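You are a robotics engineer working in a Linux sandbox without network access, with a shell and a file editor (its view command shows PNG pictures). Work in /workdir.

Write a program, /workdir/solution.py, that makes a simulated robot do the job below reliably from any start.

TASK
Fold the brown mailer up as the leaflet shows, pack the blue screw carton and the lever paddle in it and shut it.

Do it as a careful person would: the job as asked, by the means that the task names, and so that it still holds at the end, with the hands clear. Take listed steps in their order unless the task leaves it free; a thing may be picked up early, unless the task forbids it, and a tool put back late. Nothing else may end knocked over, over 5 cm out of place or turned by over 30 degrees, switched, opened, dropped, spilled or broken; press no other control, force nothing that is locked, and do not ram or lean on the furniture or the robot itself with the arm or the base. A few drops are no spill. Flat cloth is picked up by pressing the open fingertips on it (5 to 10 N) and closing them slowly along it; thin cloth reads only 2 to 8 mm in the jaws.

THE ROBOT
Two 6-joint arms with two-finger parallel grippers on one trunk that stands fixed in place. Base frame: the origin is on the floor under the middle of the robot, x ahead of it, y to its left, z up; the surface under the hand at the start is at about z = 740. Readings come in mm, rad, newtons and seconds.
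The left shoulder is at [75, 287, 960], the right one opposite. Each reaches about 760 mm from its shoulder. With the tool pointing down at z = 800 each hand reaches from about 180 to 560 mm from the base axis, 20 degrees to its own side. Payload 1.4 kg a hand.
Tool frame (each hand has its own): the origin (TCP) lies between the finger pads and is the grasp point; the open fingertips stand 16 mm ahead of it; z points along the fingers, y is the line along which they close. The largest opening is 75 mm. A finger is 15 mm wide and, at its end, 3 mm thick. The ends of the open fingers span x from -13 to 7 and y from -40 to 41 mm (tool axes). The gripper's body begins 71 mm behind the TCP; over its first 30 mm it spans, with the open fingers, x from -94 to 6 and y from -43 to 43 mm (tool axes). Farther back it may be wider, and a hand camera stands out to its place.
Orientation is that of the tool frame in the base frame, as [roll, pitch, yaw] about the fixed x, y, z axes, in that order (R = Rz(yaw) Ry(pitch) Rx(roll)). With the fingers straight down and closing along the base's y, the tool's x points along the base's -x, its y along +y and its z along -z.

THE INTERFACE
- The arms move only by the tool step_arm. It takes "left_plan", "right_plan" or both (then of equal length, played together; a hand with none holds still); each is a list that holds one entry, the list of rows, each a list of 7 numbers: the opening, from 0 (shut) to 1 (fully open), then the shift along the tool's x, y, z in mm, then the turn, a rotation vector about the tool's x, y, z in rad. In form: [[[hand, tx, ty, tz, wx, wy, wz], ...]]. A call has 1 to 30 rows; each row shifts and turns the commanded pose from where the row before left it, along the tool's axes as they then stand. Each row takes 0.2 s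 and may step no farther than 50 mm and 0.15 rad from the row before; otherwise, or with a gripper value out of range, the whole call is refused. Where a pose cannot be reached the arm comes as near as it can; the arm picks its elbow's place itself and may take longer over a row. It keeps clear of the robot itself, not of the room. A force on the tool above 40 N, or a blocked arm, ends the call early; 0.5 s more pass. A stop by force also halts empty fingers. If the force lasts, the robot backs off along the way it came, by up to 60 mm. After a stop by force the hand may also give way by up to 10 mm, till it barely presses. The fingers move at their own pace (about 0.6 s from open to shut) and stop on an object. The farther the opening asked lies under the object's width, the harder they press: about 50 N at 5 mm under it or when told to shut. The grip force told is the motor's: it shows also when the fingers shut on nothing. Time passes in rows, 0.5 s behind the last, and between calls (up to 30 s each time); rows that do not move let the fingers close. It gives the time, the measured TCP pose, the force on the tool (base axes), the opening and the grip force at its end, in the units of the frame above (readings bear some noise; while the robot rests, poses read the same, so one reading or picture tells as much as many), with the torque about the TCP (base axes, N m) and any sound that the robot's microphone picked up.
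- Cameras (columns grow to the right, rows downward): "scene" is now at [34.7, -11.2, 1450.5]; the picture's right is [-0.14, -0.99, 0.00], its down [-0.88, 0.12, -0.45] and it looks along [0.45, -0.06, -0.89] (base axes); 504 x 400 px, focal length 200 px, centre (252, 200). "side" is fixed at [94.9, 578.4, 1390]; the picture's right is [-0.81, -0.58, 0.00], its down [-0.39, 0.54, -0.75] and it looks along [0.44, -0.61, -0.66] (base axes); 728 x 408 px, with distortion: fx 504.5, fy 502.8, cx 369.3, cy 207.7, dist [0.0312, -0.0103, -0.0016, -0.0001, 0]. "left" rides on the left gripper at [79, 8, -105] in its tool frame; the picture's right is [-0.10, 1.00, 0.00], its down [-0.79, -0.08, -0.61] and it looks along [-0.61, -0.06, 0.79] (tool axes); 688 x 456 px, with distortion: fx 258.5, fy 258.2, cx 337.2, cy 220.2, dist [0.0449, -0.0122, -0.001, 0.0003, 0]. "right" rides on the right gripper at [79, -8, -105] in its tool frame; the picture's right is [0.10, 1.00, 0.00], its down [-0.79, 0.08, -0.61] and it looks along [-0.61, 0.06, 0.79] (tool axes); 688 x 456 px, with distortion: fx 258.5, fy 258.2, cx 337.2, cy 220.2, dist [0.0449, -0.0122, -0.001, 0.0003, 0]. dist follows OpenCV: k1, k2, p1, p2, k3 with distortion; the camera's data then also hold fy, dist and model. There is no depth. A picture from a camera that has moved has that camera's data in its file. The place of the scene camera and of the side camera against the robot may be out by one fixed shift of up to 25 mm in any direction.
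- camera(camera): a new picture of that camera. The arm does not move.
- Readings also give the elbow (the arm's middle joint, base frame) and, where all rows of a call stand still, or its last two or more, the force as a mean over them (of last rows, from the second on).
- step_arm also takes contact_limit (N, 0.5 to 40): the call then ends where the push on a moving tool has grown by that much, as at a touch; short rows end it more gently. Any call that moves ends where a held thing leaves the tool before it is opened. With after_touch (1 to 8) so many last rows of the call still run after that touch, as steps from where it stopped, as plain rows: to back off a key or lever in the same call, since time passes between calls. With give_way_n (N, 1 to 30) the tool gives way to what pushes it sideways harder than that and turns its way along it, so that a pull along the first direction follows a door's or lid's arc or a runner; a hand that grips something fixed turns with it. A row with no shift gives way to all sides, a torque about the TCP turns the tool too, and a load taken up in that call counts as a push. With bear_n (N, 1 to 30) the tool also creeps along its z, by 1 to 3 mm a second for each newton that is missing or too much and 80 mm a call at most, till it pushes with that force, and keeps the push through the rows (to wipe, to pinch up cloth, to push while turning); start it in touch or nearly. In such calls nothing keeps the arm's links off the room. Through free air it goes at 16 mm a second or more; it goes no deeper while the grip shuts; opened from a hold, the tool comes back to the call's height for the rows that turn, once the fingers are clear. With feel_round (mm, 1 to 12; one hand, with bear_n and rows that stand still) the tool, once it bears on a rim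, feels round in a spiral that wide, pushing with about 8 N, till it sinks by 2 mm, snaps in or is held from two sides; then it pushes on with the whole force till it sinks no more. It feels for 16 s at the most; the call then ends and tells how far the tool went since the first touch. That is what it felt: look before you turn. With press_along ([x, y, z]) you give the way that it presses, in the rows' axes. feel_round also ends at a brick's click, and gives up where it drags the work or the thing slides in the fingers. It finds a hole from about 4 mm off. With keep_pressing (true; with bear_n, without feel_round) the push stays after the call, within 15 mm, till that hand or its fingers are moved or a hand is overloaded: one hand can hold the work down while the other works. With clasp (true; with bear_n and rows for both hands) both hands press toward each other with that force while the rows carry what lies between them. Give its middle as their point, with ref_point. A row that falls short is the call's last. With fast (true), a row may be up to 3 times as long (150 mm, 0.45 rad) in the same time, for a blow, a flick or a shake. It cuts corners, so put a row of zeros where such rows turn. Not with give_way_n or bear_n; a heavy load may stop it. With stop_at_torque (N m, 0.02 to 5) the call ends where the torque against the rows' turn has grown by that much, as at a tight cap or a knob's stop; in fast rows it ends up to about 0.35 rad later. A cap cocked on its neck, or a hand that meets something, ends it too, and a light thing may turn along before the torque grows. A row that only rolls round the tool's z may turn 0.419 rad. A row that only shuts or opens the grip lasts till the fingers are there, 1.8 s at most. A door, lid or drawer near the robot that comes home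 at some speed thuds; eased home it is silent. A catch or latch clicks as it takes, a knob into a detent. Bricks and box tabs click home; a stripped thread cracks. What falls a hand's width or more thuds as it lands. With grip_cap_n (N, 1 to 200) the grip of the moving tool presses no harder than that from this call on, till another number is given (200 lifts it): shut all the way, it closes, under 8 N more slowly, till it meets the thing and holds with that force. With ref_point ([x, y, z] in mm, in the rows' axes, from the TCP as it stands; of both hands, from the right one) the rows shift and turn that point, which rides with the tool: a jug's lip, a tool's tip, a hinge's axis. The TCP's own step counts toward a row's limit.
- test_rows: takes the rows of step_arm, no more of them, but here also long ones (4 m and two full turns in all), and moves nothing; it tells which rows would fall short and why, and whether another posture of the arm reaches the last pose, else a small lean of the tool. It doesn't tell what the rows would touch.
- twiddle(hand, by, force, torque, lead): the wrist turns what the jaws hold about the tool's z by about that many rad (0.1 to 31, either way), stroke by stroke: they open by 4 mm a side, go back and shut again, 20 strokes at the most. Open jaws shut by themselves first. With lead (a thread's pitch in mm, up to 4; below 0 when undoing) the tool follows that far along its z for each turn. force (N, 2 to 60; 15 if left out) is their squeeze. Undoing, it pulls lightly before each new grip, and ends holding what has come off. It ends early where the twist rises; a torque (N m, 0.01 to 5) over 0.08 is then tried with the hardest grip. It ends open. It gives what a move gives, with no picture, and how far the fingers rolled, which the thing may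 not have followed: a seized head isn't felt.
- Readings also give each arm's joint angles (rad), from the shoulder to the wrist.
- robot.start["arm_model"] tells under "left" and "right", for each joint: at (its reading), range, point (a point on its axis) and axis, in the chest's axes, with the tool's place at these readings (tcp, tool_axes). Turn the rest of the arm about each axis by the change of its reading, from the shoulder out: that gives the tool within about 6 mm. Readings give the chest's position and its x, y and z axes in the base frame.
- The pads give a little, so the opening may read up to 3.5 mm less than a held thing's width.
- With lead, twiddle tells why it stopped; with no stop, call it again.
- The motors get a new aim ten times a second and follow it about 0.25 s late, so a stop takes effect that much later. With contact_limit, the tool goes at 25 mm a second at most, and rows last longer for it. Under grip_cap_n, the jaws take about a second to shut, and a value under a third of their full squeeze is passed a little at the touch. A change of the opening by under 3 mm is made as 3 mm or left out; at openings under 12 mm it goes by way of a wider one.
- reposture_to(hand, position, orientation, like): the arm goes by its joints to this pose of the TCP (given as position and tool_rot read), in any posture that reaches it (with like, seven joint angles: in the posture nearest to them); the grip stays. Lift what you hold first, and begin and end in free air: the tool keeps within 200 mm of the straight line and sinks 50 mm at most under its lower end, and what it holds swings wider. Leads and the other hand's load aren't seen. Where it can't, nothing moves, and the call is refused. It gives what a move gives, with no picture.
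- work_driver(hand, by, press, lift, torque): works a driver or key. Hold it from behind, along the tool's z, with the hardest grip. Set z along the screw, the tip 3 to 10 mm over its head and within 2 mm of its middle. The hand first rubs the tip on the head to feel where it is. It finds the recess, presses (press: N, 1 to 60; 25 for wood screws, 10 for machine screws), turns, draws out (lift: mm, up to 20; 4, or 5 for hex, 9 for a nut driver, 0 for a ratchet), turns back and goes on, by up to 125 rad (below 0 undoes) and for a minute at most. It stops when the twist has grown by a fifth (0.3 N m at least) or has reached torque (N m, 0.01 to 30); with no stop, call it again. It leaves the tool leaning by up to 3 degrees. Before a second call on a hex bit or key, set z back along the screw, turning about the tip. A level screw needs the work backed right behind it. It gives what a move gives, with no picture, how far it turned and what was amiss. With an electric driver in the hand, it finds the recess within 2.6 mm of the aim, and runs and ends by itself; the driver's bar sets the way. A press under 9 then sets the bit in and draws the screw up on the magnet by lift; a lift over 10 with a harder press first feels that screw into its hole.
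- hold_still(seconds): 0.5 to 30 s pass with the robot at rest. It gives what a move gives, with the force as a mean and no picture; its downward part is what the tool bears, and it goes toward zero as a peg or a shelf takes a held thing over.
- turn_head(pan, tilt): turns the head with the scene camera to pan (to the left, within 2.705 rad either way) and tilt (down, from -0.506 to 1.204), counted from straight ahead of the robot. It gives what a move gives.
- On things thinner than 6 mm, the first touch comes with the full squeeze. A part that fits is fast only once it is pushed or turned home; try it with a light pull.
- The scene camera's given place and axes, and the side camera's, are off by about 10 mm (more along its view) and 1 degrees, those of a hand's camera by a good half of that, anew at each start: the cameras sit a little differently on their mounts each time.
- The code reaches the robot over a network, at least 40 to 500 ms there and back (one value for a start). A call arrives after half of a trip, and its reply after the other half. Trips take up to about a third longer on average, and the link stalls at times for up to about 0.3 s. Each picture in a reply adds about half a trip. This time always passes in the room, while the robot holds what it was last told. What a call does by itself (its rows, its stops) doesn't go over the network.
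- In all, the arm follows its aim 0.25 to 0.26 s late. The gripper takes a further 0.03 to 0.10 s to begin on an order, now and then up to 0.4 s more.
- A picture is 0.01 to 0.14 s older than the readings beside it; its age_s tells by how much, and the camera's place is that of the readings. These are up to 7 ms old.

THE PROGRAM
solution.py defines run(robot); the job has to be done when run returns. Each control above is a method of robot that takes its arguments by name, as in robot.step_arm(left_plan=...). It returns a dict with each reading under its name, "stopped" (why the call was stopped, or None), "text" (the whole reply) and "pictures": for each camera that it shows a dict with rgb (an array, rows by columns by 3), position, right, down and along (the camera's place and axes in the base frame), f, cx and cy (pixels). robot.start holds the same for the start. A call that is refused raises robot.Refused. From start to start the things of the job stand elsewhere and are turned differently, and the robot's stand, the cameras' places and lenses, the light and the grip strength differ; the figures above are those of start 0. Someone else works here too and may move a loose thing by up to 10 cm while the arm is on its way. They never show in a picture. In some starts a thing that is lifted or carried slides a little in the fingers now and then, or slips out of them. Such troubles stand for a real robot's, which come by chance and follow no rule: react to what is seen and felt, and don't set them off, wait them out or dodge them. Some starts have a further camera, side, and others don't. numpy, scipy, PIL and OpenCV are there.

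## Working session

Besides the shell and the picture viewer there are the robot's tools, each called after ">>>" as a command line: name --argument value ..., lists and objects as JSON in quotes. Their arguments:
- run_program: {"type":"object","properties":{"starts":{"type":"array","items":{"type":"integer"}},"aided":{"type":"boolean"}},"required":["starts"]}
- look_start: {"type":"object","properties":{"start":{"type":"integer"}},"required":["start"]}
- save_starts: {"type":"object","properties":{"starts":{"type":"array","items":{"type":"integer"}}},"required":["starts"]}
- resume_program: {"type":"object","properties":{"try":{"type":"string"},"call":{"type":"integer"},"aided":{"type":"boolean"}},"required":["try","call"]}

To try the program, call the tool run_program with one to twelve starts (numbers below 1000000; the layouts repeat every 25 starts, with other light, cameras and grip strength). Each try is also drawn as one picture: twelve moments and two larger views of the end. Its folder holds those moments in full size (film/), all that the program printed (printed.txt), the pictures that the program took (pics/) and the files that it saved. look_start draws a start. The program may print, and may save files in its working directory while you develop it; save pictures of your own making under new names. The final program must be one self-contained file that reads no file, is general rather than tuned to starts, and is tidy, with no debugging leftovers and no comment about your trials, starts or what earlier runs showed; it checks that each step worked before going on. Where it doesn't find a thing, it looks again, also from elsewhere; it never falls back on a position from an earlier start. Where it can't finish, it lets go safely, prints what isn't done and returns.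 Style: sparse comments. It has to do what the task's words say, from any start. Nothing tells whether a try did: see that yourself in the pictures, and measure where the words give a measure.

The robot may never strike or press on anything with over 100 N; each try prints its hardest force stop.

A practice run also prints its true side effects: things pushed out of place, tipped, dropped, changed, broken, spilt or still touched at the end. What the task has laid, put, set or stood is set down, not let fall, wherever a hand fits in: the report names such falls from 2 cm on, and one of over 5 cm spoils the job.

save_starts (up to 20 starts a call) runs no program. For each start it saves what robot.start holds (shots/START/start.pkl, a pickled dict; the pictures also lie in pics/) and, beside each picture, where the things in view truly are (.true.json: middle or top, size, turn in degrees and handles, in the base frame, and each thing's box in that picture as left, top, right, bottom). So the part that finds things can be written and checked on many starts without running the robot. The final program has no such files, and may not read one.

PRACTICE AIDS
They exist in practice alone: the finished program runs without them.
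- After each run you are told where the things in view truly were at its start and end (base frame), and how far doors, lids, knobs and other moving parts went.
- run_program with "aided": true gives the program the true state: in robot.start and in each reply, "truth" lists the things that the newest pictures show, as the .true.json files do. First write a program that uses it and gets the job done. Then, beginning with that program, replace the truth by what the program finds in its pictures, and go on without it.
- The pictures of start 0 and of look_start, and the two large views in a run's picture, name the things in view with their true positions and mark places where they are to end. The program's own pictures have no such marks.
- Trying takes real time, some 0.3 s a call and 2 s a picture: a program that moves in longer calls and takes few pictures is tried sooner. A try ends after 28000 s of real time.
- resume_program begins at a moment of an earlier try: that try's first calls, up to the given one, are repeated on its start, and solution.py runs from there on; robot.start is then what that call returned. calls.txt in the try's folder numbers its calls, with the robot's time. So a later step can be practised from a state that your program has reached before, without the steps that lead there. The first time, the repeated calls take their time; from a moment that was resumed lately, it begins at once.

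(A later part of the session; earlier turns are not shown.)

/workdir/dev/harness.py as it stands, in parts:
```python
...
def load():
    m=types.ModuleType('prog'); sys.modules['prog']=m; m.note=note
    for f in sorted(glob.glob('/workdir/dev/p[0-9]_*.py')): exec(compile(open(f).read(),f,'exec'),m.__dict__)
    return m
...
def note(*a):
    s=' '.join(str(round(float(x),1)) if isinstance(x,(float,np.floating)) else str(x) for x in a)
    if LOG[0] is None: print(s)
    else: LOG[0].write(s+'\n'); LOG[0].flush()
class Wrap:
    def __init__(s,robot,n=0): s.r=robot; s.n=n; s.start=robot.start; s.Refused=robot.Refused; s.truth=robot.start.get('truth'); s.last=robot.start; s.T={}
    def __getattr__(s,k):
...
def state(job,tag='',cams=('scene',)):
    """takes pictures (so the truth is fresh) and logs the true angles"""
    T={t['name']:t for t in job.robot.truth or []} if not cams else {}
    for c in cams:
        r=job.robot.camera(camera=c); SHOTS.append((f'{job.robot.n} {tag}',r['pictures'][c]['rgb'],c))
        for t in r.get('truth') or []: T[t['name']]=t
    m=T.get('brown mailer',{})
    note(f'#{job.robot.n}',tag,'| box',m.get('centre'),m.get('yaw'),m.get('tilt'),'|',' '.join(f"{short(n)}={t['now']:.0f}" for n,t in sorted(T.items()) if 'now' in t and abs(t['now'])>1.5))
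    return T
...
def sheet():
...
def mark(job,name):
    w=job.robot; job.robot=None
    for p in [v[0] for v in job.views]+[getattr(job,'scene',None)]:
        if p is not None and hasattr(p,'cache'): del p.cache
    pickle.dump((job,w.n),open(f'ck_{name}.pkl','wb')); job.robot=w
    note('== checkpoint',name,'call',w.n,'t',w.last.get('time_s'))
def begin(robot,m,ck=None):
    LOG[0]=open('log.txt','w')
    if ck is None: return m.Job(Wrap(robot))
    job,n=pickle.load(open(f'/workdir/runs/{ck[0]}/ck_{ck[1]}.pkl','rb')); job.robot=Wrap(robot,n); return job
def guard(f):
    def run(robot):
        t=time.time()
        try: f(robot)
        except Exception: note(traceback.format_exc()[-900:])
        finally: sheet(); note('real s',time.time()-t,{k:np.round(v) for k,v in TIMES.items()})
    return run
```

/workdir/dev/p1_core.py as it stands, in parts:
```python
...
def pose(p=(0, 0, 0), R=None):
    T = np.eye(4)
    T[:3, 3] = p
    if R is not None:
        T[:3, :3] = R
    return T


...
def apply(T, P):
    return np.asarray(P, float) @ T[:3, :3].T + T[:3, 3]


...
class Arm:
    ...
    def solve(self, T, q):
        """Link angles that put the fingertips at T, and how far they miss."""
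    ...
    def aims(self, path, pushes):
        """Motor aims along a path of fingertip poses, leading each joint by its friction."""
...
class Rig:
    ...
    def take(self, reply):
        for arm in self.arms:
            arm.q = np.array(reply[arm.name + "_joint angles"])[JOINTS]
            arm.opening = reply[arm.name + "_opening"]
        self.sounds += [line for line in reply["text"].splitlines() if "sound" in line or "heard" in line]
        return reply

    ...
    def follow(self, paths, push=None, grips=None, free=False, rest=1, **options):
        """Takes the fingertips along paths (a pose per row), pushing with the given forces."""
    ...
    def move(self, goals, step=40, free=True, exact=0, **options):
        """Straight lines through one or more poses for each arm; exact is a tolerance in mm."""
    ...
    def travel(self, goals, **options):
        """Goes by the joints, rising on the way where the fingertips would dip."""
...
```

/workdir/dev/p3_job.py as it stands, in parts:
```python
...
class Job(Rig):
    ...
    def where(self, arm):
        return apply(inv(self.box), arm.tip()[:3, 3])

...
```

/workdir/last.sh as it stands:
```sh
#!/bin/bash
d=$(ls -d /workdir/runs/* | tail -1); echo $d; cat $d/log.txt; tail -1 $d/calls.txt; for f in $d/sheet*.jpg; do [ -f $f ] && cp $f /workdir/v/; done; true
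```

>>> resume_program --try "runs/009_start8" --call 41 --aided true

```text
start 8: the program ran to its end; ended at 97 s after 15 calls; force stops 0; side effects: none; picture: runs/015_start8/film.png
truly, at the start (base frame, mm): brown mailer middle [426.0, -13.0, 741.0], turned -79.0 degrees; blue screw carton middle [332.0, 430.0, 750.0], turned -137.0 degrees; brown mailer inside top [430.0, -12.0, 743.0], turned -79.0 degrees; lever paddle middle [528.0, -310.0, 748.0], turned -148.0 degrees; brown mailer left inner wall middle [388.0, 180.0, 741.0], turned to 0.0 degrees (shut 90.0, open 0.0); brown mailer right front ear middle [361.0, -143.0, 741.0], turned to -0.0 degrees (shut 90.0, open 0.0); brown mailer left wall top middle [395.0, 146.0, 741.0], turned to 0.0 degrees (shut 90.0, open 0.0); brown mailer left outer wall middle [402.0, 111.0, 741.0], turned to -0.0 degrees (shut 90.0, open 0.0); brown mailer front wall middle [339.0, -30.0, 741.0], turned to 0.0 degrees (shut 90.0, open 0.0); brown mailer left front ear middle [318.0, 83.0, 741.0], turned to -0.0 degrees (shut 90.0, open 0.0); brown mailer right outer wall middle [450.0, -137.0, 741.0], turned to -0.0 degrees (shut 90.0, open 0.0); brown mailer right wall top middle [456.0, -172.0, 741.0], turned to 0.0 degrees (shut 90.0, open 0.0); brown mailer left back ear middle [490.0, 116.0, 741.0], turned to 0.0 degrees (shut 90.0, open 0.0); brown mailer right inner wall middle [463.0, -207.0, 741.0], turned to 0.0 degrees (shut 90.0, open 0.0); brown mailer right back ear middle [534.0, -109.0, 741.0], turned to 0.0 degrees (shut 90.0, open 0.0); brown mailer back wall middle [513.0, 4.0, 741.0], turned to -0.0 degrees (shut 90.0, open 0.0)
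truly, at the end (base frame, mm): brown mailer middle [429.0, -13.0, 742.0], turned -81.0 degrees; blue screw carton middle [332.0, 430.0, 750.0], turned -137.0 degrees; brown mailer inside top [433.0, -12.0, 743.0], turned -81.0 degrees; lever paddle middle [528.0, -310.0, 748.0], turned -148.0 degrees; brown mailer left front ear middle [324.0, 86.0, 742.0], turned to 0.0 degrees (shut 90.0, open 0.0); brown mailer front wall middle [342.0, -27.0, 742.0], turned to 0.1 degrees (shut 90.0, open 0.0); brown mailer right front ear middle [362.0, -141.0, 742.0], turned to 0.0 degrees (shut 90.0, open 0.0); brown mailer left wall top middle [403.0, 147.0, 742.0], turned to 0.0 degrees (shut 90.0, open 0.0); brown mailer left outer wall middle [409.0, 111.0, 742.0], turned to 0.1 degrees (shut 90.0, open 0.0); brown mailer left inner wall middle [397.0, 182.0, 742.0], turned to 0.0 degrees (shut 90.0, open 0.0); brown mailer right outer wall middle [450.0, -137.0, 742.0], turned to 0.0 degrees (shut 90.0, open 0.0); brown mailer back wall middle [517.0, 2.0, 742.0], turned to -0.0 degrees (shut 90.0, open 0.0); brown mailer right inner wall middle [462.0, -207.0, 742.0], turned to -0.0 degrees (shut 90.0, open 0.0); brown mailer right back ear middle [535.0, -112.0, 742.0], turned to 0.0 degrees (shut 90.0, open 0.0); brown mailer left back ear middle [497.0, 115.0, 742.0], turned to 0.0 degrees (shut 90.0, open 0.0); brown mailer lid middle [604.0, 16.0, 742.0], turned to 0.0 degrees (shut 90.0, open 0.0)
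truly, parts that move: brown mailer left inner wall turns from 90 (shut) to 0 (open) degrees: 0 at the start, 0 to 0 on the way, 0 at the end; brown mailer right front ear turns from 90 (shut) to 0 (open) degrees: -0 at the start, -0 to -0 on the way, 0 at the end; brown mailer left wall top turns from 90 (shut) to 0 (open) degrees: 0 at the start, 0 to 0 on the way, 0 at the end; brown mailer left outer wall turns from 90 (shut) to 0 (open) degrees: -0 at the start, -0 to 0.1 on the way, 0.1 at the end; brown mailer front wall turns from 90 (shut) to 0 (open) degrees: 0 at the start, 0 to 9.4 on the way, 0.1 at the end; brown mailer left front ear turns from 90 (shut) to 0 (open) degrees: -0 at the start, -0 to -0 on the way, 0 at the end; brown mailer right outer wall turns from 90 (shut) to 0 (open) degrees: -0 at the start, -0 to -0 on the way, 0 at the end; brown mailer right wall top turns from 90 (shut) to 0 (open) degrees: 0 at the start, 0 to 0 on the way, 0 at the end
```

```bash
cd /workdir; ./last.sh
```

```text
/workdir/runs/015_start8
down [ 41.5 -53.5   0.3] [  40.6 -128.3   -1.9] 74.8 0.0
#45 down | box [426.0, -13.0, 742.0] -79.0 0 | 
squeezed [ 41.5 -55.7   0.7] [  40.9 -122.4    0.3] 66.7 5.1
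#47 squeezed | box [426.0, -13.0, 742.0] -79.0 0 | 
a7 [ 41.5 -54.9   0.9] [  41.  -120.8    9.8] 66.5 3.8
#49 a7 | box [426.0, -13.0, 741.0] -79.0 0 | front=9
a16 [ 40.2 -58.6   2. ] [ 40.4 -99.7  13.6] 42.7 0.1
#51 a16 | box [425.0, -12.0, 742.0] -79.0 0 | 
a32 [ 37.1 -60.6   2.1] [ 37.1 -61.1   2.4] 0.6 0.1
#53 a32 | box [423.0, -12.0, 742.0] -80.0 0 | 
open [ 35.4 -51.2  13.8] [  33.9 -114.5   54. ] 75.0 0.0
#55 open | box [429.0, -13.0, 742.0] -81.0 0 | 
== checkpoint lift call 55 t 95.6
left hand would fall short: row 8, 9, 10, 11, 12 (row 8: the arm would meet the other arm; short by 12.0 mm and 0.0 rad; no clear posture reaches the last pose from here)
right hand would fall short: row 6, 8, 10, 12 (row 6: joint 4 at its end (1 is at the shoulder); short by 5.0 mm and 0.0 rad; no clear posture reaches the last pose from here; it does with the tool turned by [0.035, -0.262, -0.017] rad about the base axes) ['stopped', 'text', 'left hand would fall short', 'right hand would fall short', 'truth', 'pictures']
real s 38.7 {'step_arm': array([ 8., 30., 20.]), 'camera': array([6., 8., 0.])}
56 96.6 s test_rows
```

View /workdir/v/sheet0.jpg

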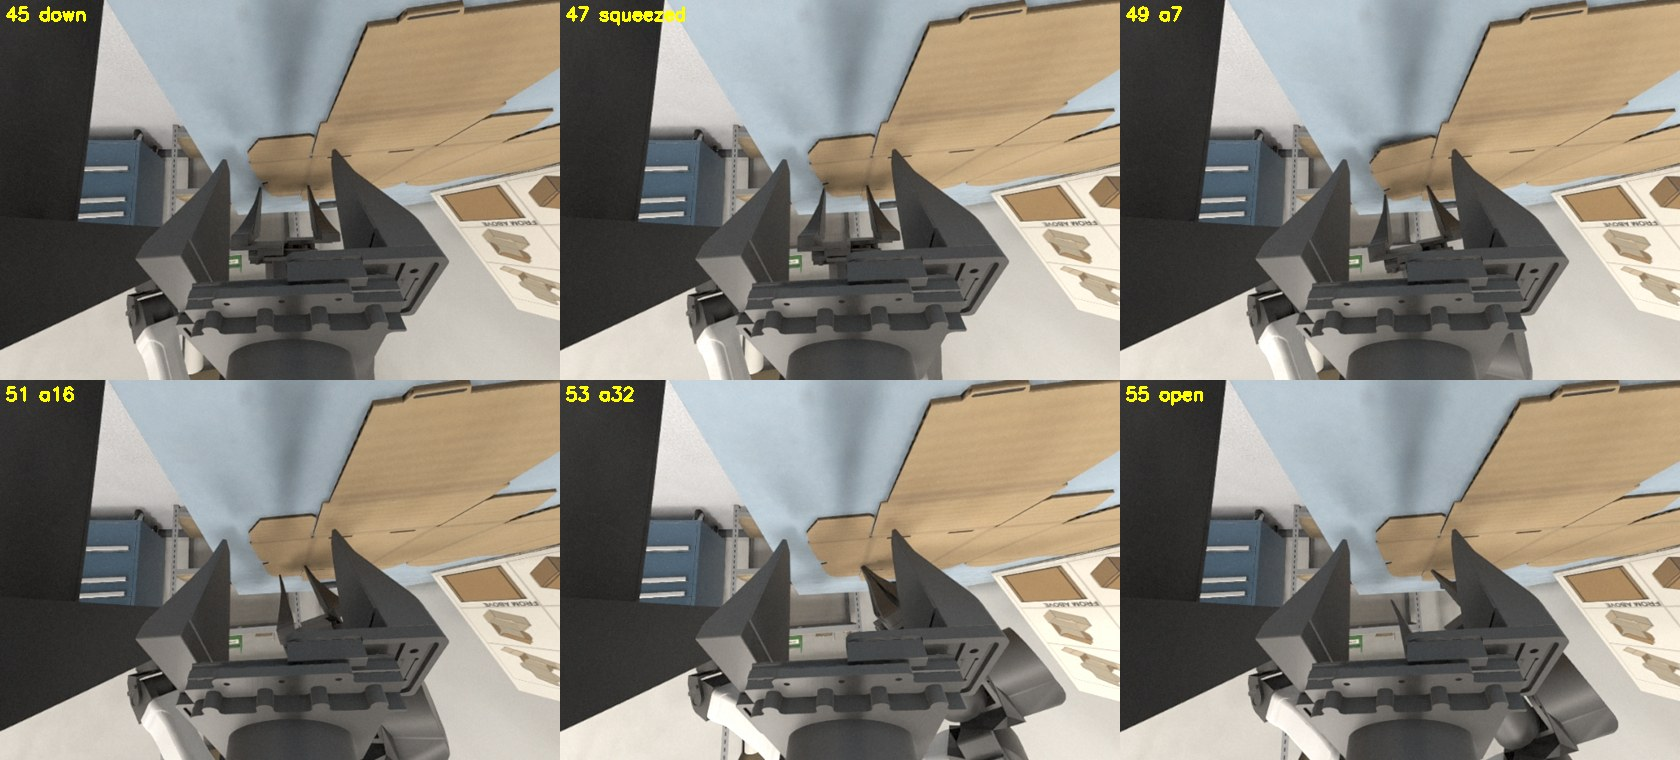

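```bash
cd /workdir; cat > solution.py <<'EOF'
import sys; sys.path.insert(0,'/workdir/dev')
from harness import *
m=load(); globals().update({k:v for k,v in m.__dict__.items() if k[0]!='_'})
@guard
def run(robot):
    j=begin(robot,m,('009_start8','cal')); L,R=j.left,j.right
    def rep(t,cams=()): 
        T=inv(j.box)@R.tip(); w=R.opening/2
        note(t,apply(T,[0,-w,0]),apply(T,[0,w,0]),R.opening,j.robot.last['right_grip_force']); state(j,t,cams)
    X=40
    P=lambda z,roll,w=75,y=-49: j.at(X,y,z,90,0,roll)@pose([0,w/2,0])
    j.travel({R:P(30,-3.5),L:j.at(-150,-90,25,-90,40,0)})
    j.move({R:P(4,-3.5)},step=10,free=False)
    j.move({R:P(3,-3.5)},free=False,push={R:[0,0,-20]})
    rep('down',())
    j.follow({R:[P(3,-3.5,71)]*5},push={R:[0,0,-20]},grips={R:[0]},grip_cap_n=12); rep('squeezed',())
    for A in ((0,4,8,12,17,22,28),(34,40,46)):
        j.follow({R:[P(3,a,R.opening) for a in A]},push={R:[0,0,-20]}); rep(f'a{A[-1]}',('left',))
    j.follow({R:[P(3,46,75)]*3+[P(15,46,75)]},grips={R:[1]}); rep('open',('left',))
    mark(j,'lift')
EOF
```

```text
(no output)
```

>>> resume_program --try "runs/009_start8" --call 41 --aided true

```text
start 8: the program ran to its end; ended at 88 s after 6 calls; force stops 0; side effects: spares front is still touched; picture: runs/016_start8/film.png
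truly, at the start (base frame, mm): brown mailer middle [426.0, -13.0, 741.0], turned -79.0 degrees; blue screw carton middle [332.0, 430.0, 750.0], turned -137.0 degrees; brown mailer inside top [430.0, -12.0, 743.0], turned -79.0 degrees; lever paddle middle [528.0, -310.0, 748.0], turned -148.0 degrees; brown mailer left inner wall middle [388.0, 180.0, 741.0], turned to 0.0 degrees (shut 90.0, open 0.0); brown mailer right front ear middle [361.0, -143.0, 741.0], turned to -0.0 degrees (shut 90.0, open 0.0); brown mailer left wall top middle [395.0, 146.0, 741.0], turned to 0.0 degrees (shut 90.0, open 0.0); brown mailer left outer wall middle [402.0, 111.0, 741.0], turned to -0.0 degrees (shut 90.0, open 0.0); brown mailer front wall middle [339.0, -30.0, 741.0], turned to 0.0 degrees (shut 90.0, open 0.0); brown mailer left front ear middle [318.0, 83.0, 741.0], turned to -0.0 degrees (shut 90.0, open 0.0); brown mailer right outer wall middle [450.0, -137.0, 741.0], turned to -0.0 degrees (shut 90.0, open 0.0); brown mailer right wall top middle [456.0, -172.0, 741.0], turned to 0.0 degrees (shut 90.0, open 0.0); brown mailer left back ear middle [490.0, 116.0, 741.0], turned to 0.0 degrees (shut 90.0, open 0.0); brown mailer right inner wall middle [463.0, -207.0, 741.0], turned to 0.0 degrees (shut 90.0, open 0.0); brown mailer right back ear middle [534.0, -109.0, 741.0], turned to 0.0 degrees (shut 90.0, open 0.0); brown mailer back wall middle [513.0, 4.0, 741.0], turned to -0.0 degrees (shut 90.0, open 0.0)
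truly, at the end (base frame, mm): brown mailer middle [425.0, -13.0, 741.0], turned -79.0 degrees; blue screw carton middle [332.0, 430.0, 750.0], turned -137.0 degrees; brown mailer inside top [428.0, -13.0, 743.0], turned -79.0 degrees; brown mailer front wall middle [342.0, -29.0, 758.0], turned to 31.3 degrees (shut 90.0, open 0.0); brown mailer left front ear middle [321.0, 84.0, 758.0], turned to 0.0 degrees (shut 90.0, open 0.0); brown mailer right front ear middle [364.0, -142.0, 758.0], turned to 0.0 degrees (shut 90.0, open 0.0); brown mailer left wall top middle [394.0, 146.0, 742.0], turned to -0.0 degrees (shut 90.0, open 0.0); brown mailer left outer wall middle [401.0, 110.0, 742.0], turned to 0.0 degrees (shut 90.0, open 0.0); brown mailer left inner wall middle [388.0, 180.0, 742.0], turned to -0.0 degrees (shut 90.0, open 0.0); brown mailer right outer wall middle [448.0, -137.0, 742.0], turned to 0.1 degrees (shut 90.0, open 0.0); brown mailer back wall middle [512.0, 3.0, 742.0], turned to 0.0 degrees (shut 90.0, open 0.0); brown mailer right inner wall middle [461.0, -207.0, 742.0], turned to -0.0 degrees (shut 90.0, open 0.0); brown mailer right back ear middle [532.0, -110.0, 742.0], turned to 0.0 degrees (shut 90.0, open 0.0); brown mailer left back ear middle [489.0, 116.0, 742.0], turned to 0.0 degrees (shut 90.0, open 0.0); brown mailer lid middle [598.0, 20.0, 742.0], turned to -0.0 degrees (shut 90.0, open 0.0); brown mailer right lid wing middle [618.0, -85.0, 742.0], turned to 0.0 degrees (shut 90.0, open 0.0)
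truly, parts that move: brown mailer left inner wall turns from 90 (shut) to 0 (open) degrees: 0 at the start, 0 to 0 on the way, -0 at the end; brown mailer right front ear turns from 90 (shut) to 0 (open) degrees: -0 at the start, -0 to -0 on the way, 0 at the end; brown mailer left wall top turns from 90 (shut) to 0 (open) degrees: 0 at the start, 0 to 0 on the way, -0 at the end; brown mailer left outer wall turns from 90 (shut) to 0 (open) degrees: -0 at the start, -0 to -0 on the way, 0 at the end; brown mailer front wall turns from 90 (shut) to 0 (open) degrees: 0 at the start, 0 to 31.3 on the way, 31.3 at the end; brown mailer left front ear turns from 90 (shut) to 0 (open) degrees: -0 at the start, -0 to -0 on the way, 0 at the end; brown mailer right outer wall turns from 90 (shut) to 0 (open) degrees: -0 at the start, -0 to 0.1 on the way, 0.1 at the end; brown mailer right wall top turns from 90 (shut) to 0 (open) degrees: 0 at the start, 0 to 0 on the way, 0 at the end
```

```bash
cd /workdir; ./last.sh
```

```text
/workdir/runs/016_start8
down [ 41.  -51.7   0.3] [  41.3 -126.4   -2.8] 74.8 0.0
#44 down | box [426.0, -13.0, 741.0] -79.0 0 | 
squeezed [ 42.3 -59.8   1. ] [  42.1 -124.4   -1.5] 64.6 12.9
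#45 squeezed | box [423.0, -14.0, 742.0] -79.0 0 | 
a28 [ 41.8 -58.3   0.7] [  41.5 -111.4   30.6] 61.0 14.3
#47 a28 | box [425.0, -13.0, 741.0] -79.0 0 | front=31
Traceback (most recent call last):
  File "/workdir/dev/harness.py", line 64, in run
    try: f(robot)
         ~^^^^^^^
  File "solution.py", line 18, in run
    j.follow({R:[P(3,a,R.opening) for a in A]},push={R:[0,0,-20]}); rep(f'a{A[-1]}',('left',))
    ~~~~~~~~^^^^^^^^^^^^^^^^^^^^^^^^^^^^^^^^^^^^^^^^^^^^^^^^^^^^^^
  File "/workdir/dev/p1_core.py", line 267, in follow
    aims[arm] = arm.aims(path, forces)
                ~~~~~~~~^^^^^^^^^^^^^^
  File "/workdir/dev/p1_core.py", line 195, in aims
    raise Failed(f"the {self.name} hand cannot reach {np.round(T[:3, 3])}")
prog.Failed: the right hand cannot reach [347. -68. 763.]

real s 18.3 {'step_arm': array([ 5., 16., 12.]), 'camera': array([1., 1., 0.])}
47 88.1 s camera
```

```bash
cd /workdir
python - <<'EOF'
import re
s=open('dev/harness.py').read()
s=s.replace("""    if ck is None: return m.Job(Wrap(robot))
    job,n=pickle.load(open(f'/workdir/runs/{ck[0]}/ck_{ck[1]}.pkl','rb')); job.robot=Wrap(robot,n); return job""",
"""    if ck is None: job=m.Job(Wrap(robot))
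    else: job,n=pickle.load(open(f'/workdir/runs/{ck[0]}/ck_{ck[1]}.pkl','rb')); job.robot=Wrap(robot,n)
    JOB[0]=job; return job
JOB=[None]""")
s=s.replace("finally: sheet();","finally: sheet(); JOB[0] and mark(JOB[0],'end');")
open('dev/harness.py','w').write(s)
EOF
cat > solution.py <<'EOF'
import sys; sys.path.insert(0,'/workdir/dev')
from harness import *
m=load(); globals().update({k:v for k,v in m.__dict__.items() if k[0]!='_'})
@guard
def run(robot):
    j=begin(robot,m,('009_start8','cal')); L,R=j.left,j.right
    def rep(t,cams=()): 
        note(t,j.where(L),j.where(R),R.opening,j.robot.last['right_contact_force']); state(j,t,cams)
    X=40
    P=lambda z,roll,w=75,y=-49,p=0: j.at(X,y,z,90,p,roll)@pose([0,w/2,0])
    j.travel({R:P(30,-3.5),L:j.at(-150,-90,25,-90,40,0)})
    j.move({R:P(4,-3.5)},step=10,free=False)
    j.move({R:P(3,-3.5)},free=False,push={R:[0,0,-20]})
    j.follow({R:[P(3,-3.5,71)]*5},push={R:[0,0,-20]},grips={R:[0]},grip_cap_n=12); rep('squeezed',())
    j.follow({R:[P(3,a,R.opening,-55,a/3) for a in (0,4,8,12,17,22,28,34,40)]},push={R:[0,0,-20]}); rep('a40',('left',))
    j.follow({R:[P(10,40,75,-55,13)]*2+[P(30,40,75,-55,13),P(50,30,75,-55,13)]},grips={R:[1]}); rep('open',('left',))
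    mark(j,'lift')
    o=(90,35,-30); X=65
    def arc(a,r,off=4):
        a=np.radians(a); return j.at(X,-56.5-r*np.cos(a)-off*np.sin(a),1.5+r*np.sin(a)-off*np.cos(a),*o)
    j.travel({R:j.at(X,-140,60,*o),L:j.at(-60,30,40,-90,45,0)},grips={R:[0],L:[0]})
    j.move({R:[j.at(X,-140,6,*o)],L:j.at(-60,30,6,-90,45,0)},step=15,free=False)
    j.move({L:j.at(-60,30,6,-90,45,0)},push={L:[0,0,-15]},free=False)
    for top in (70,90,110,130):
        j.follow({R:[arc(a,52) for a in np.arange(10,top+1,10)]}); rep(f'a{top}',('left',))
        j.follow({R:[arc(a,52) for a in np.arange(top-15,15,-15)]}); rep('rel',())
    j.take(j.robot.hold_still(seconds=3)); rep('wait',('side',))
EOF
```

```text
(no output)
```

>>> resume_program --try "runs/009_start8" --call 41 --aided true

```text
start 8: the program ran to its end; ended at 85 s after 4 calls; force stops 0; side effects: spares is still touched; spares front is still touched; picture: runs/017_start8/film.png
truly, at the start (base frame, mm): brown mailer middle [426.0, -13.0, 741.0], turned -79.0 degrees; blue screw carton middle [332.0, 430.0, 750.0], turned -137.0 degrees; brown mailer inside top [430.0, -12.0, 743.0], turned -79.0 degrees; lever paddle middle [528.0, -310.0, 748.0], turned -148.0 degrees; brown mailer left inner wall middle [388.0, 180.0, 741.0], turned to 0.0 degrees (shut 90.0, open 0.0); brown mailer right front ear middle [361.0, -143.0, 741.0], turned to -0.0 degrees (shut 90.0, open 0.0); brown mailer left wall top middle [395.0, 146.0, 741.0], turned to 0.0 degrees (shut 90.0, open 0.0); brown mailer left outer wall middle [402.0, 111.0, 741.0], turned to -0.0 degrees (shut 90.0, open 0.0); brown mailer front wall middle [339.0, -30.0, 741.0], turned to 0.0 degrees (shut 90.0, open 0.0); brown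 mailer left front ear middle [318.0, 83.0, 741.0], turned to -0.0 degrees (shut 90.0, open 0.0); brown mailer right outer wall middle [450.0, -137.0, 741.0], turned to -0.0 degrees (shut 90.0, open 0.0); brown mailer right wall top middle [456.0, -172.0, 741.0], turned to 0.0 degrees (shut 90.0, open 0.0); brown mailer left back ear middle [490.0, 116.0, 741.0], turned to 0.0 degrees (shut 90.0, open 0.0); brown mailer right inner wall middle [463.0, -207.0, 741.0], turned to 0.0 degrees (shut 90.0, open 0.0); brown mailer right back ear middle [534.0, -109.0, 741.0], turned to 0.0 degrees (shut 90.0, open 0.0); brown mailer back wall middle [513.0, 4.0, 741.0], turned to -0.0 degrees (shut 90.0, open 0.0)
truly, at the end (base frame, mm): brown mailer middle [423.0, -14.0, 742.0], turned -79.0 degrees; blue screw carton middle [332.0, 430.0, 750.0], turned -137.0 degrees; brown mailer inside top [427.0, -13.0, 743.0], turned -79.0 degrees; brown mailer front wall middle [336.0, -30.0, 742.0], turned to 0.0 degrees (shut 90.0, open 0.0); brown mailer left front ear middle [316.0, 83.0, 742.0], turned to 0.0 degrees (shut 90.0, open 0.0); brown mailer right front ear middle [359.0, -143.0, 742.0], turned to 0.0 degrees (shut 90.0, open 0.0); brown mailer left wall top middle [393.0, 145.0, 742.0], turned to -0.0 degrees (shut 90.0, open 0.0); brown mailer left outer wall middle [400.0, 110.0, 742.0], turned to 0.0 degrees (shut 90.0, open 0.0); brown mailer left inner wall middle [386.0, 180.0, 742.0], turned to -0.0 degrees (shut 90.0, open 0.0); brown mailer right outer wall middle [447.0, -138.0, 742.0], turned to 0.0 degrees (shut 90.0, open 0.0); brown mailer right inner wall middle [460.0, -207.0, 742.0], turned to -0.0 degrees (shut 90.0, open 0.0); brown mailer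 left back ear middle [488.0, 116.0, 742.0], turned to 0.0 degrees (shut 90.0, open 0.0); brown mailer back wall middle [511.0, 3.0, 742.0], turned to -0.0 degrees (shut 90.0, open 0.0); brown mailer right back ear middle [531.0, -110.0, 742.0], turned to 0.0 degrees (shut 90.0, open 0.0); brown mailer lid middle [597.0, 19.0, 741.0], turned to 0.0 degrees (shut 90.0, open 0.0); brown mailer left lid wing middle [577.0, 123.0, 742.0], turned to 0.0 degrees (shut 90.0, open 0.0)
truly, parts that move: brown mailer left inner wall turns from 90 (shut) to 0 (open) degrees: 0 at the start, 0 to 0 on the way, -0 at the end; brown mailer right front ear turns from 90 (shut) to 0 (open) degrees: -0 at the start, -0 to -0 on the way, 0 at the end; brown mailer left wall top turns from 90 (shut) to 0 (open) degrees: 0 at the start, 0 to 0 on the way, -0 at the end; brown mailer left outer wall turns from 90 (shut) to 0 (open) degrees: -0 at the start, -0 to -0 on the way, 0 at the end; brown mailer front wall turns from 90 (shut) to 0 (open) degrees: 0 at the start, 0 to 0 on the way, 0 at the end; brown mailer left front ear turns from 90 (shut) to 0 (open) degrees: -0 at the start, -0 to -0 on the way, 0 at the end; brown mailer right outer wall turns from 90 (shut) to 0 (open) degrees: -0 at the start, -0 to -0 on the way, 0 at the end; brown mailer right wall top turns from 90 (shut) to 0 (open) degrees: 0 at the start, 0 to 0 on the way, 0 at the end
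```

```bash
cd /workdir; ./last.sh
```

```text
/workdir/runs/017_start8
squeezed [-149.1  -90.9   23.6] [ 42.  -92.2  -0.3] 64.5 [-1.6, 2.8, 15.3]
#45 squeezed | box [423.0, -14.0, 742.0] -79.0 0 | 
Traceback (most recent call last):
  File "/workdir/dev/harness.py", line 66, in run
    try: f(robot)
         ~^^^^^^^
  File "solution.py", line 15, in run
    j.follow({R:[P(3,a,R.opening,-55,a/3) for a in (0,4,8,12,17,22,28,34,40)]},push={R:[0,0,-20]}); rep('a40',('left',))
    ~~~~~~~~^^^^^^^^^^^^^^^^^^^^^^^^^^^^^^^^^^^^^^^^^^^^^^^^^^^^^^^^^^^^^^^^^^^^^^^^^^^^^^^^^^^^^^
  File "/workdir/dev/p1_core.py", line 267, in follow
    aims[arm] = arm.aims(path, forces)
                ~~~~~~~~^^^^^^^^^^^^^^
  File "/workdir/dev/p1_core.py", line 195, in aims
    raise Failed(f"the {self.name} hand cannot reach {np.round(T[:3, 3])}")
prog.Failed: the right hand cannot reach [340. -69. 764.]

== checkpoint end call 45 t 84.8
real s 10.3 {'step_arm': array([ 4., 10., 10.])}
45 84.8 s step_arm
```

```bash
cd /workdir; cat >> dev/harness.py <<'EOF'
class Dry:
    """offline stand-in: the arms go exactly where they are sent"""
    Refused=Exception; start={}
    def __getattr__(s,k): return lambda **kw:{}
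def dry(m,run):
    """runs run(robot) without the robot, to check reach"""
    import harness, io
    def send(self,aims,grips=None,**o):
        for arm,q in aims.items():
            for qq in q: TRACE.append({a.name:(qq if a is arm else a.aim).copy() for a in self.arms})
            arm.aim=q[-1]; arm.q=arm.solve(arm.goal,q[-1])[0]-arm.cal[6:12]/1000
            if grips and arm in grips: arm.grip=grips[arm][-1]; arm.opening=75*arm.grip
    m.Rig.send=send; m.Rig.take=lambda s,r:r
    DRY[0]=True; os.makedirs('/tmp/dry',exist_ok=True); os.chdir('/tmp/dry'); run(Dry()); print(open('log.txt').read()[-1500:])
DRY=[False]; TRACE=[]
EOF
python - <<'EOF'
s=open('/workdir/dev/harness.py').read()
s=s.replace('''    T={t['name']:t for t in job.robot.truth or []} if not cams else {}''','''    if DRY[0]: return {}
    T={t['name']:t for t in job.robot.truth or []} if not cams else {}''')
s=s.replace("s.last=robot.start;","s.last=__import__('collections').defaultdict(int,robot.start);")
open('/workdir/dev/harness.py','w').write(s)
EOF
cat > dry.py <<'EOF'
import solution,harness
harness.dry(solution.m,solution.run)
EOF
cat > solution.py <<'EOF'
import sys; sys.path.insert(0,'/workdir/dev')
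from harness import *
m=load(); globals().update({k:v for k,v in m.__dict__.items() if k[0]!='_'})
@guard
def run(robot):
    j=begin(robot,m,('017_start8','end')); L,R=j.left,j.right
    def rep(t,cams=()): 
        note(t,j.where(L),j.where(R),R.opening,j.robot.last['right_contact_force']); state(j,t,cams)
    X=40
    P=lambda z,roll,w=75,y=-49,p=0: j.at(X,y,z,90,p,roll)@pose([0,w/2,0])
    j.follow({R:[P(3,a,R.opening,-57,a/5) for a in (0,4,8,12,17,22,28,33)]},push={R:[0,0,-20]}); rep('a33',('left',))
    j.follow({R:[P(10,30,75,-55,7)]*2+[P(30,28,75,-55,13),P(50,20,75,-55,13)]},grips={R:[1]}); rep('open',('left',))
    mark(j,'lift')
    o=(90,35,-30); X=65
    def arc(a,r,off=4):
        a=np.radians(a); return j.at(X,-56.5-r*np.cos(a)-off*np.sin(a),1.5+r*np.sin(a)-off*np.cos(a),*o)
    j.travel({R:j.at(X,-140,60,*o),L:j.at(-60,30,40,-90,45,0)},grips={R:[0],L:[0]})
    j.move({R:[j.at(X,-140,6,*o)],L:j.at(-60,30,6,-90,45,0)},step=15,free=False)
    j.move({L:j.at(-60,30,6,-90,45,0)},push={L:[0,0,-15]},free=False)
    for top in (70,90,110,130):
        j.follow({R:[arc(a,52) for a in np.arange(10,top+1,10)]}); rep(f'a{top}',('left',))
        j.follow({R:[arc(a,52) for a in np.arange(top-15,15,-15)]}); rep('rel',())
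    j.take(j.robot.hold_still(seconds=3)); rep('wait',('side',))
EOF
python dry.py
```

```text
a33 [-149.1  -90.9   23.6] [ 39.  -84.3  21.1] 64.5 0
open [-149.1  -90.9   23.6] [ 40.8 -89.7  62.4] 75 0
== checkpoint lift call 45 t None
a70 [-59.   29.7   6.6] [ 64.4 -79.1  48.2] 0 0
rel [-59.   29.7   6.6] [  65.5 -104.3   20.5] 0 0
a90 [-59.   29.7   6.6] [ 64.1 -61.   53.8] 0 0
rel [-59.   29.7   6.6] [  65.5 -102.5   24.7] 0 0
a110 [-59.   29.7   6.6] [ 64.1 -43.   52.1] 0 0
rel [-59.   29.7   6.6] [  65.5 -105.7   16.2] 0 0
a130 [-59.   29.7   6.6] [ 64.  -26.6  44.2] 0 0
rel [-59.   29.7   6.6] [  65.5 -104.3   20.5] 0 0
wait [-59.   29.7   6.6] [  65.5 -104.3   20.5] 0 0
== checkpoint end call 46 t None
real s 0.2 {'hold_still': array([1., 0., 0.])}
```

>>> resume_program --try "runs/017_start8" --call 45 --aided true

```text
start 8: the program ran to its end; ended at 96 s after 6 calls; force stops 1, the hardest at 40 N; side effects: spares is still touched; picture: runs/018_start8/film.png
truly, at the start (base frame, mm): brown mailer middle [426.0, -13.0, 741.0], turned -79.0 degrees; blue screw carton middle [332.0, 430.0, 750.0], turned -137.0 degrees; brown mailer inside top [430.0, -12.0, 743.0], turned -79.0 degrees; lever paddle middle [528.0, -310.0, 748.0], turned -148.0 degrees; brown mailer left inner wall middle [388.0, 180.0, 741.0], turned to 0.0 degrees (shut 90.0, open 0.0); brown mailer right front ear middle [361.0, -143.0, 741.0], turned to -0.0 degrees (shut 90.0, open 0.0); brown mailer left wall top middle [395.0, 146.0, 741.0], turned to 0.0 degrees (shut 90.0, open 0.0); brown mailer left outer wall middle [402.0, 111.0, 741.0], turned to -0.0 degrees (shut 90.0, open 0.0); brown mailer front wall middle [339.0, -30.0, 741.0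], turned to 0.0 degrees (shut 90.0, open 0.0); brown mailer left front ear middle [318.0, 83.0, 741.0], turned to -0.0 degrees (shut 90.0, open 0.0); brown mailer right outer wall middle [450.0, -137.0, 741.0], turned to -0.0 degrees (shut 90.0, open 0.0); brown mailer right wall top middle [456.0, -172.0, 741.0], turned to 0.0 degrees (shut 90.0, open 0.0); brown mailer left back ear middle [490.0, 116.0, 741.0], turned to 0.0 degrees (shut 90.0, open 0.0); brown mailer right inner wall middle [463.0, -207.0, 741.0], turned to 0.0 degrees (shut 90.0, open 0.0); brown mailer right back ear middle [534.0, -109.0, 741.0], turned to 0.0 degrees (shut 90.0, open 0.0); brown mailer back wall middle [513.0, 4.0, 741.0], turned to -0.0 degrees (shut 90.0, open 0.0)
truly, at the end (base frame, mm): brown mailer middle [426.0, -15.0, 741.0], turned -79.0 degrees; blue screw carton middle [332.0, 430.0, 750.0], turned -137.0 degrees; brown mailer inside top [429.0, -14.0, 743.0], turned -79.0 degrees; lever paddle middle [528.0, -310.0, 748.0], turned -148.0 degrees; brown mailer left outer wall middle [402.0, 109.0, 742.0], turned to 0.0 degrees (shut 90.0, open 0.0); brown mailer left back ear middle [490.0, 115.0, 742.0], turned to 0.0 degrees (shut 90.0, open 0.0); brown mailer right front ear middle [361.0, -144.0, 747.0], turned to 0.0 degrees (shut 90.0, open 0.0); brown mailer back wall middle [513.0, 2.0, 741.0], turned to -0.0 degrees (shut 90.0, open 0.0); brown mailer left wall top middle [396.0, 144.0, 742.0], turned to -0.0 degrees (shut 90.0, open 0.0); brown mailer front wall middle [339.0, -31.0, 748.0], turned to 11.0 degrees (shut 90.0, open 0.0); brown mailer left front ear middle [319.0, 82.0, 747.0], turned to 0.0 degrees (shut 90.0, open 0.0); brown mailer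 left inner wall middle [389.0, 179.0, 742.0], turned to 0.0 degrees (shut 90.0, open 0.0); brown mailer left lid wing middle [579.0, 122.0, 742.0], turned to 0.0 degrees (shut 90.0, open 0.0); brown mailer lid middle [599.0, 18.0, 742.0], turned to 0.0 degrees (shut 90.0, open 0.0); brown mailer right outer wall middle [449.0, -139.0, 742.0], turned to 0.4 degrees (shut 90.0, open 0.0); brown mailer right wall top middle [455.0, -174.0, 742.0], turned to -0.0 degrees (shut 90.0, open 0.0)
truly, parts that move: brown mailer left inner wall turns from 90 (shut) to 0 (open) degrees: 0 at the start, 0 to 0 on the way, 0 at the end; brown mailer right front ear turns from 90 (shut) to 0 (open) degrees: -0 at the start, -0 to -0 on the way, 0 at the end; brown mailer left wall top turns from 90 (shut) to 0 (open) degrees: 0 at the start, 0 to 0 on the way, -0 at the end; brown mailer left outer wall turns from 90 (shut) to 0 (open) degrees: -0 at the start, -0 to -0 on the way, 0 at the end; brown mailer front wall turns from 90 (shut) to 0 (open) degrees: 0 at the start, 0 to 34 on the way, 11 at the end; brown mailer left front ear turns from 90 (shut) to 0 (open) degrees: -0 at the start, -0 to -0 on the way, 0 at the end; brown mailer right outer wall turns from 90 (shut) to 0 (open) degrees: -0 at the start, -0 to 0.5 on the way, 0.4 at the end; brown mailer right wall top turns from 90 (shut) to 0 (open) degrees: 0 at the start, 0 to 0 on the way, -0 at the end
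```

```bash
cd /workdir; ./last.sh
```

```text
/workdir/runs/018_start8
a33 [-149.4  -91.3   23.4] [ 42.2 -84.4  17.1] 60.9 [-11.8, -5.6, 21.3]
#47 a33 | box [424.0, -14.0, 741.0] -79.0 0 | front=34
open [-149.1  -91.5   23.6] [ 42.6 -93.   62.8] 74.9 [10.0, 5.4, -0.9]
#49 open | box [424.0, -14.0, 742.0] -79.0 0 | front=11
== checkpoint lift call 49 t 90.7
  [ 51 stops so far : 1, the hardest at 40 N ]
  [ 51 stopped in row 5 (right hand) : the force on the tool passed its limit at 40 N (the readings are from after the stop); the commanded pose is now the measured one ]
  [ 51 STOPPED stopped in row 5 (right hand): the force on the tool passed its limit at 40 N (the readings are from after the stop); the commanded pose is now the measured one ]
nt call last):
  File "/workdir/dev/harness.py", line 67, in run
    try: f(robot)
         ~^^^^^^^
  File "solution.py", line 18, in run
    j.move({R:[j.at(X,-140,6,*o)],L:j.at(-60,30,6,-90,45,0)},step=15,free=False)
    ~~~~~~^^^^^^^^^^^^^^^^^^^^^^^^^^^^^^^^^^^^^^^^^^^^^^^^^^^^^^^^^^^^^^^^^^^^^^
  File "/workdir/dev/p1_core.py", line 287, in move
    self.follow(paths, free=free, **options)
    ~~~~~~~~~~~^^^^^^^^^^^^^^^^^^^^^^^^^^^^^
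  File "/workdir/dev/p1_core.py", line 270, in follow
    self.send(aims, grips, **options)
    ~~~~~~~~~^^^^^^^^^^^^^^^^^^^^^^^^
  File "/workdir/dev/p1_core.py", line 252, in send
    raise Failed(f"a move was cut short: {trouble} {reply.get(trouble, '')}")
prog.Failed: a move was cut short: stopped in row 5 (right hand): the force on the tool passed its limit at 40 N (the readings are from after the stop); the commanded pose is now the measured one 

== checkpoint end call 51 t 96.2
real s 17.6 {'step_arm': array([ 4., 15., 11.]), 'camera': array([2., 2., 0.])}
51 96.2 s step_arm
```

```bash
cd /workdir; ls runs/018_start8 runs/018_start8/film; cat runs/018_start8/calls.txt | tail -3
```

```text
runs/018_start8:
calls.txt
ck_end.pkl
ck_lift.pkl
film
film.png
log.txt
pics
printed.txt
sheet0.jpg
solution.py

runs/018_start8/film:
00_70s.png
01_70s.png
02_75s.png
03_75s.png
04_81s.png
05_81s.png
06_88s.png
07_88s.png
08_94s.png
09_94s.png
10_96s.png
11_96s.png
49 91.1 s camera
50 94.3 s step_arm
51 96.2 s step_arm
```

View /workdir/runs/018_start8/film.png

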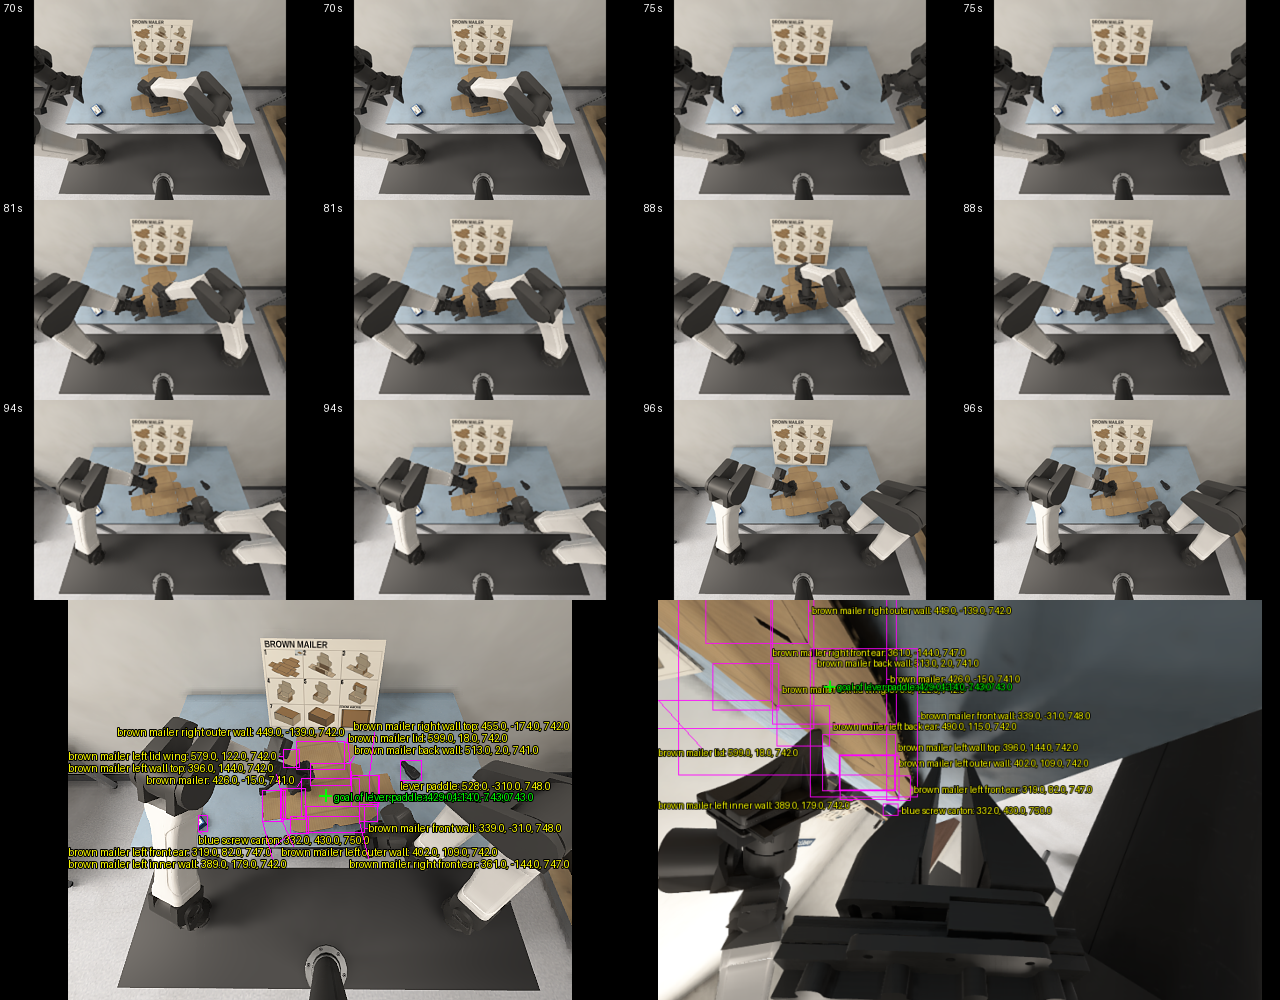

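```bash
cd /workdir
cat > solution.py <<'EOF'
import sys; sys.path.insert(0,'/workdir/dev')
from harness import *
m=load(); globals().update({k:v for k,v in m.__dict__.items() if k[0]!='_'})
@guard
def run(robot):
    j=begin(robot,m,('018_start8','lift')); L,R=j.left,j.right
    def rep(t,cams=()): 
        note(t,j.where(L),j.where(R),R.opening,j.robot.last['right_contact_force']); state(j,t,cams)
    o=(90,25,-30); X=65
    def arc(a,r,off=4):
        a=np.radians(a); return j.at(X,-56.5-r*np.cos(a)-off*np.sin(a),1.5+r*np.sin(a)-off*np.cos(a),*o)
    j.travel({R:j.at(X,-135,40,*o),L:j.at(-60,30,40,-90,45,0)},grips={R:[0],L:[0]})
    j.move({R:[j.at(X,-135,15,*o)],L:j.at(-60,30,15,-90,45,0)},step=15,free=False); rep('15')
    j.move({R:[j.at(X,-135,7,*o)],L:j.at(-60,30,7,-90,45,0)},step=3,free=False); rep('7')
    j.move({L:j.at(-60,30,6,-90,45,0)},push={L:[0,0,-15]},free=False)
    j.move({R:j.at(X,-112,7,*o)},step=6,free=False); rep('in',('right',))
    for top in (70,90,110,130):
        j.follow({R:[arc(a,52) for a in np.arange(10,top+1,10)]}); rep(f'a{top}',('left',))
        j.follow({R:[arc(a,52) for a in np.arange(top-15,15,-15)]}); rep('rel',())
    j.take(j.robot.hold_still(seconds=3)); rep('wait',('side',))
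EOF
python dry.py | tail -2
```

```text
real s 0.2 {'hold_still': array([1., 0., 0.])}
```

>>> resume_program --try "runs/018_start8" --call 49 --aided true

```text
start 8: the program ran to its end; ended at 129 s after 20 calls; force stops 0; side effects: spares is still touched; spares front is still touched; picture: runs/019_start8/film.png
truly, at the start (base frame, mm): brown mailer middle [426.0, -13.0, 741.0], turned -79.0 degrees; blue screw carton middle [332.0, 430.0, 750.0], turned -137.0 degrees; brown mailer inside top [430.0, -12.0, 743.0], turned -79.0 degrees; lever paddle middle [528.0, -310.0, 748.0], turned -148.0 degrees; brown mailer left inner wall middle [388.0, 180.0, 741.0], turned to 0.0 degrees (shut 90.0, open 0.0); brown mailer right front ear middle [361.0, -143.0, 741.0], turned to -0.0 degrees (shut 90.0, open 0.0); brown mailer left wall top middle [395.0, 146.0, 741.0], turned to 0.0 degrees (shut 90.0, open 0.0); brown mailer left outer wall middle [402.0, 111.0, 741.0], turned to -0.0 degrees (shut 90.0, open 0.0); brown mailer front wall middle [339.0, -30.0, 741.0], turned to 0.0 degrees (shut 90.0, open 0.0); brown mailer left front ear middle [318.0, 83.0, 741.0], turned to -0.0 degrees (shut 90.0, open 0.0); brown mailer right outer wall middle [450.0, -137.0, 741.0], turned to -0.0 degrees (shut 90.0, open 0.0); brown mailer right wall top middle [456.0, -172.0, 741.0], turned to 0.0 degrees (shut 90.0, open 0.0); brown mailer left back ear middle [490.0, 116.0, 741.0], turned to 0.0 degrees (shut 90.0, open 0.0); brown mailer right inner wall middle [463.0, -207.0, 741.0], turned to 0.0 degrees (shut 90.0, open 0.0); brown mailer right back ear middle [534.0, -109.0, 741.0], turned to 0.0 degrees (shut 90.0, open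 0.0); brown mailer back wall middle [513.0, 4.0, 741.0], turned to -0.0 degrees (shut 90.0, open 0.0)
truly, at the end (base frame, mm): brown mailer middle [433.0, -15.0, 741.0], turned -74.0 degrees; blue screw carton middle [332.0, 430.0, 750.0], turned -137.0 degrees; brown mailer inside top [437.0, -14.0, 743.0], turned -74.0 degrees; lever paddle middle [528.0, -310.0, 748.0], turned -148.0 degrees; brown mailer left outer wall middle [399.0, 106.0, 742.0], turned to 0.2 degrees (shut 90.0, open 0.0); brown mailer left back ear middle [486.0, 119.0, 742.0], turned to 0.0 degrees (shut 90.0, open 0.0); brown mailer right front ear middle [381.0, -150.0, 749.0], turned to -0.0 degrees (shut 90.0, open 0.0); brown mailer front wall middle [349.0, -39.0, 749.0], turned to 14.0 degrees (shut 90.0, open 0.0); brown mailer back wall middle [519.0, 9.0, 741.0], turned to 0.0 degrees (shut 90.0, open 0.0); brown mailer left wall top middle [389.0, 140.0, 742.0], turned to -0.0 degrees (shut 90.0, open 0.0); brown mailer left front ear middle [318.0, 72.0, 749.0], turned to 0.0 degrees (shut 90.0, open 0.0); brown mailer left inner wall middle [380.0, 174.0, 742.0], turned to -0.0 degrees (shut 90.0, open 0.0); brown mailer left lid wing middle [574.0, 135.0, 742.0], turned to 0.0 degrees (shut 90.0, open 0.0); brown mailer right outer wall middle [467.0, -137.0, 742.0], turned to 0.1 degrees (shut 90.0, open 0.0); brown mailer lid middle [603.0, 33.0, 741.0], turned to -0.0 degrees (shut 90.0, open 0.0); brown mailer right wall top middle [477.0, -171.0, 742.0], turned to -0.0 degrees (shut 90.0, open 0.0)
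truly, parts that move: brown mailer left inner wall turns from 90 (shut) to 0 (open) degrees: 0 at the start, 0 to 0 on the way, -0 at the end; brown mailer right front ear turns from 90 (shut) to 0 (open) degrees: -0 at the start, -0 to -0 on the way, -0 at the end; brown mailer left wall top turns from 90 (shut) to 0 (open) degrees: 0 at the start, 0 to 0 on the way, -0 at the end; brown mailer left outer wall turns from 90 (shut) to 0 (open) degrees: -0 at the start, -0 to 0.2 on the way, 0.2 at the end; brown mailer front wall turns from 90 (shut) to 0 (open) degrees: 0 at the start, 0 to 34 on the way, 14 at the end; brown mailer left front ear turns from 90 (shut) to 0 (open) degrees: -0 at the start, -0 to -0 on the way, 0 at the end; brown mailer right outer wall turns from 90 (shut) to 0 (open) degrees: -0 at the start, -0 to 0.5 on the way, 0.1 at the end; brown mailer right wall top turns from 90 (shut) to 0 (open) degrees: 0 at the start, 0 to 0 on the way, -0 at the end
```

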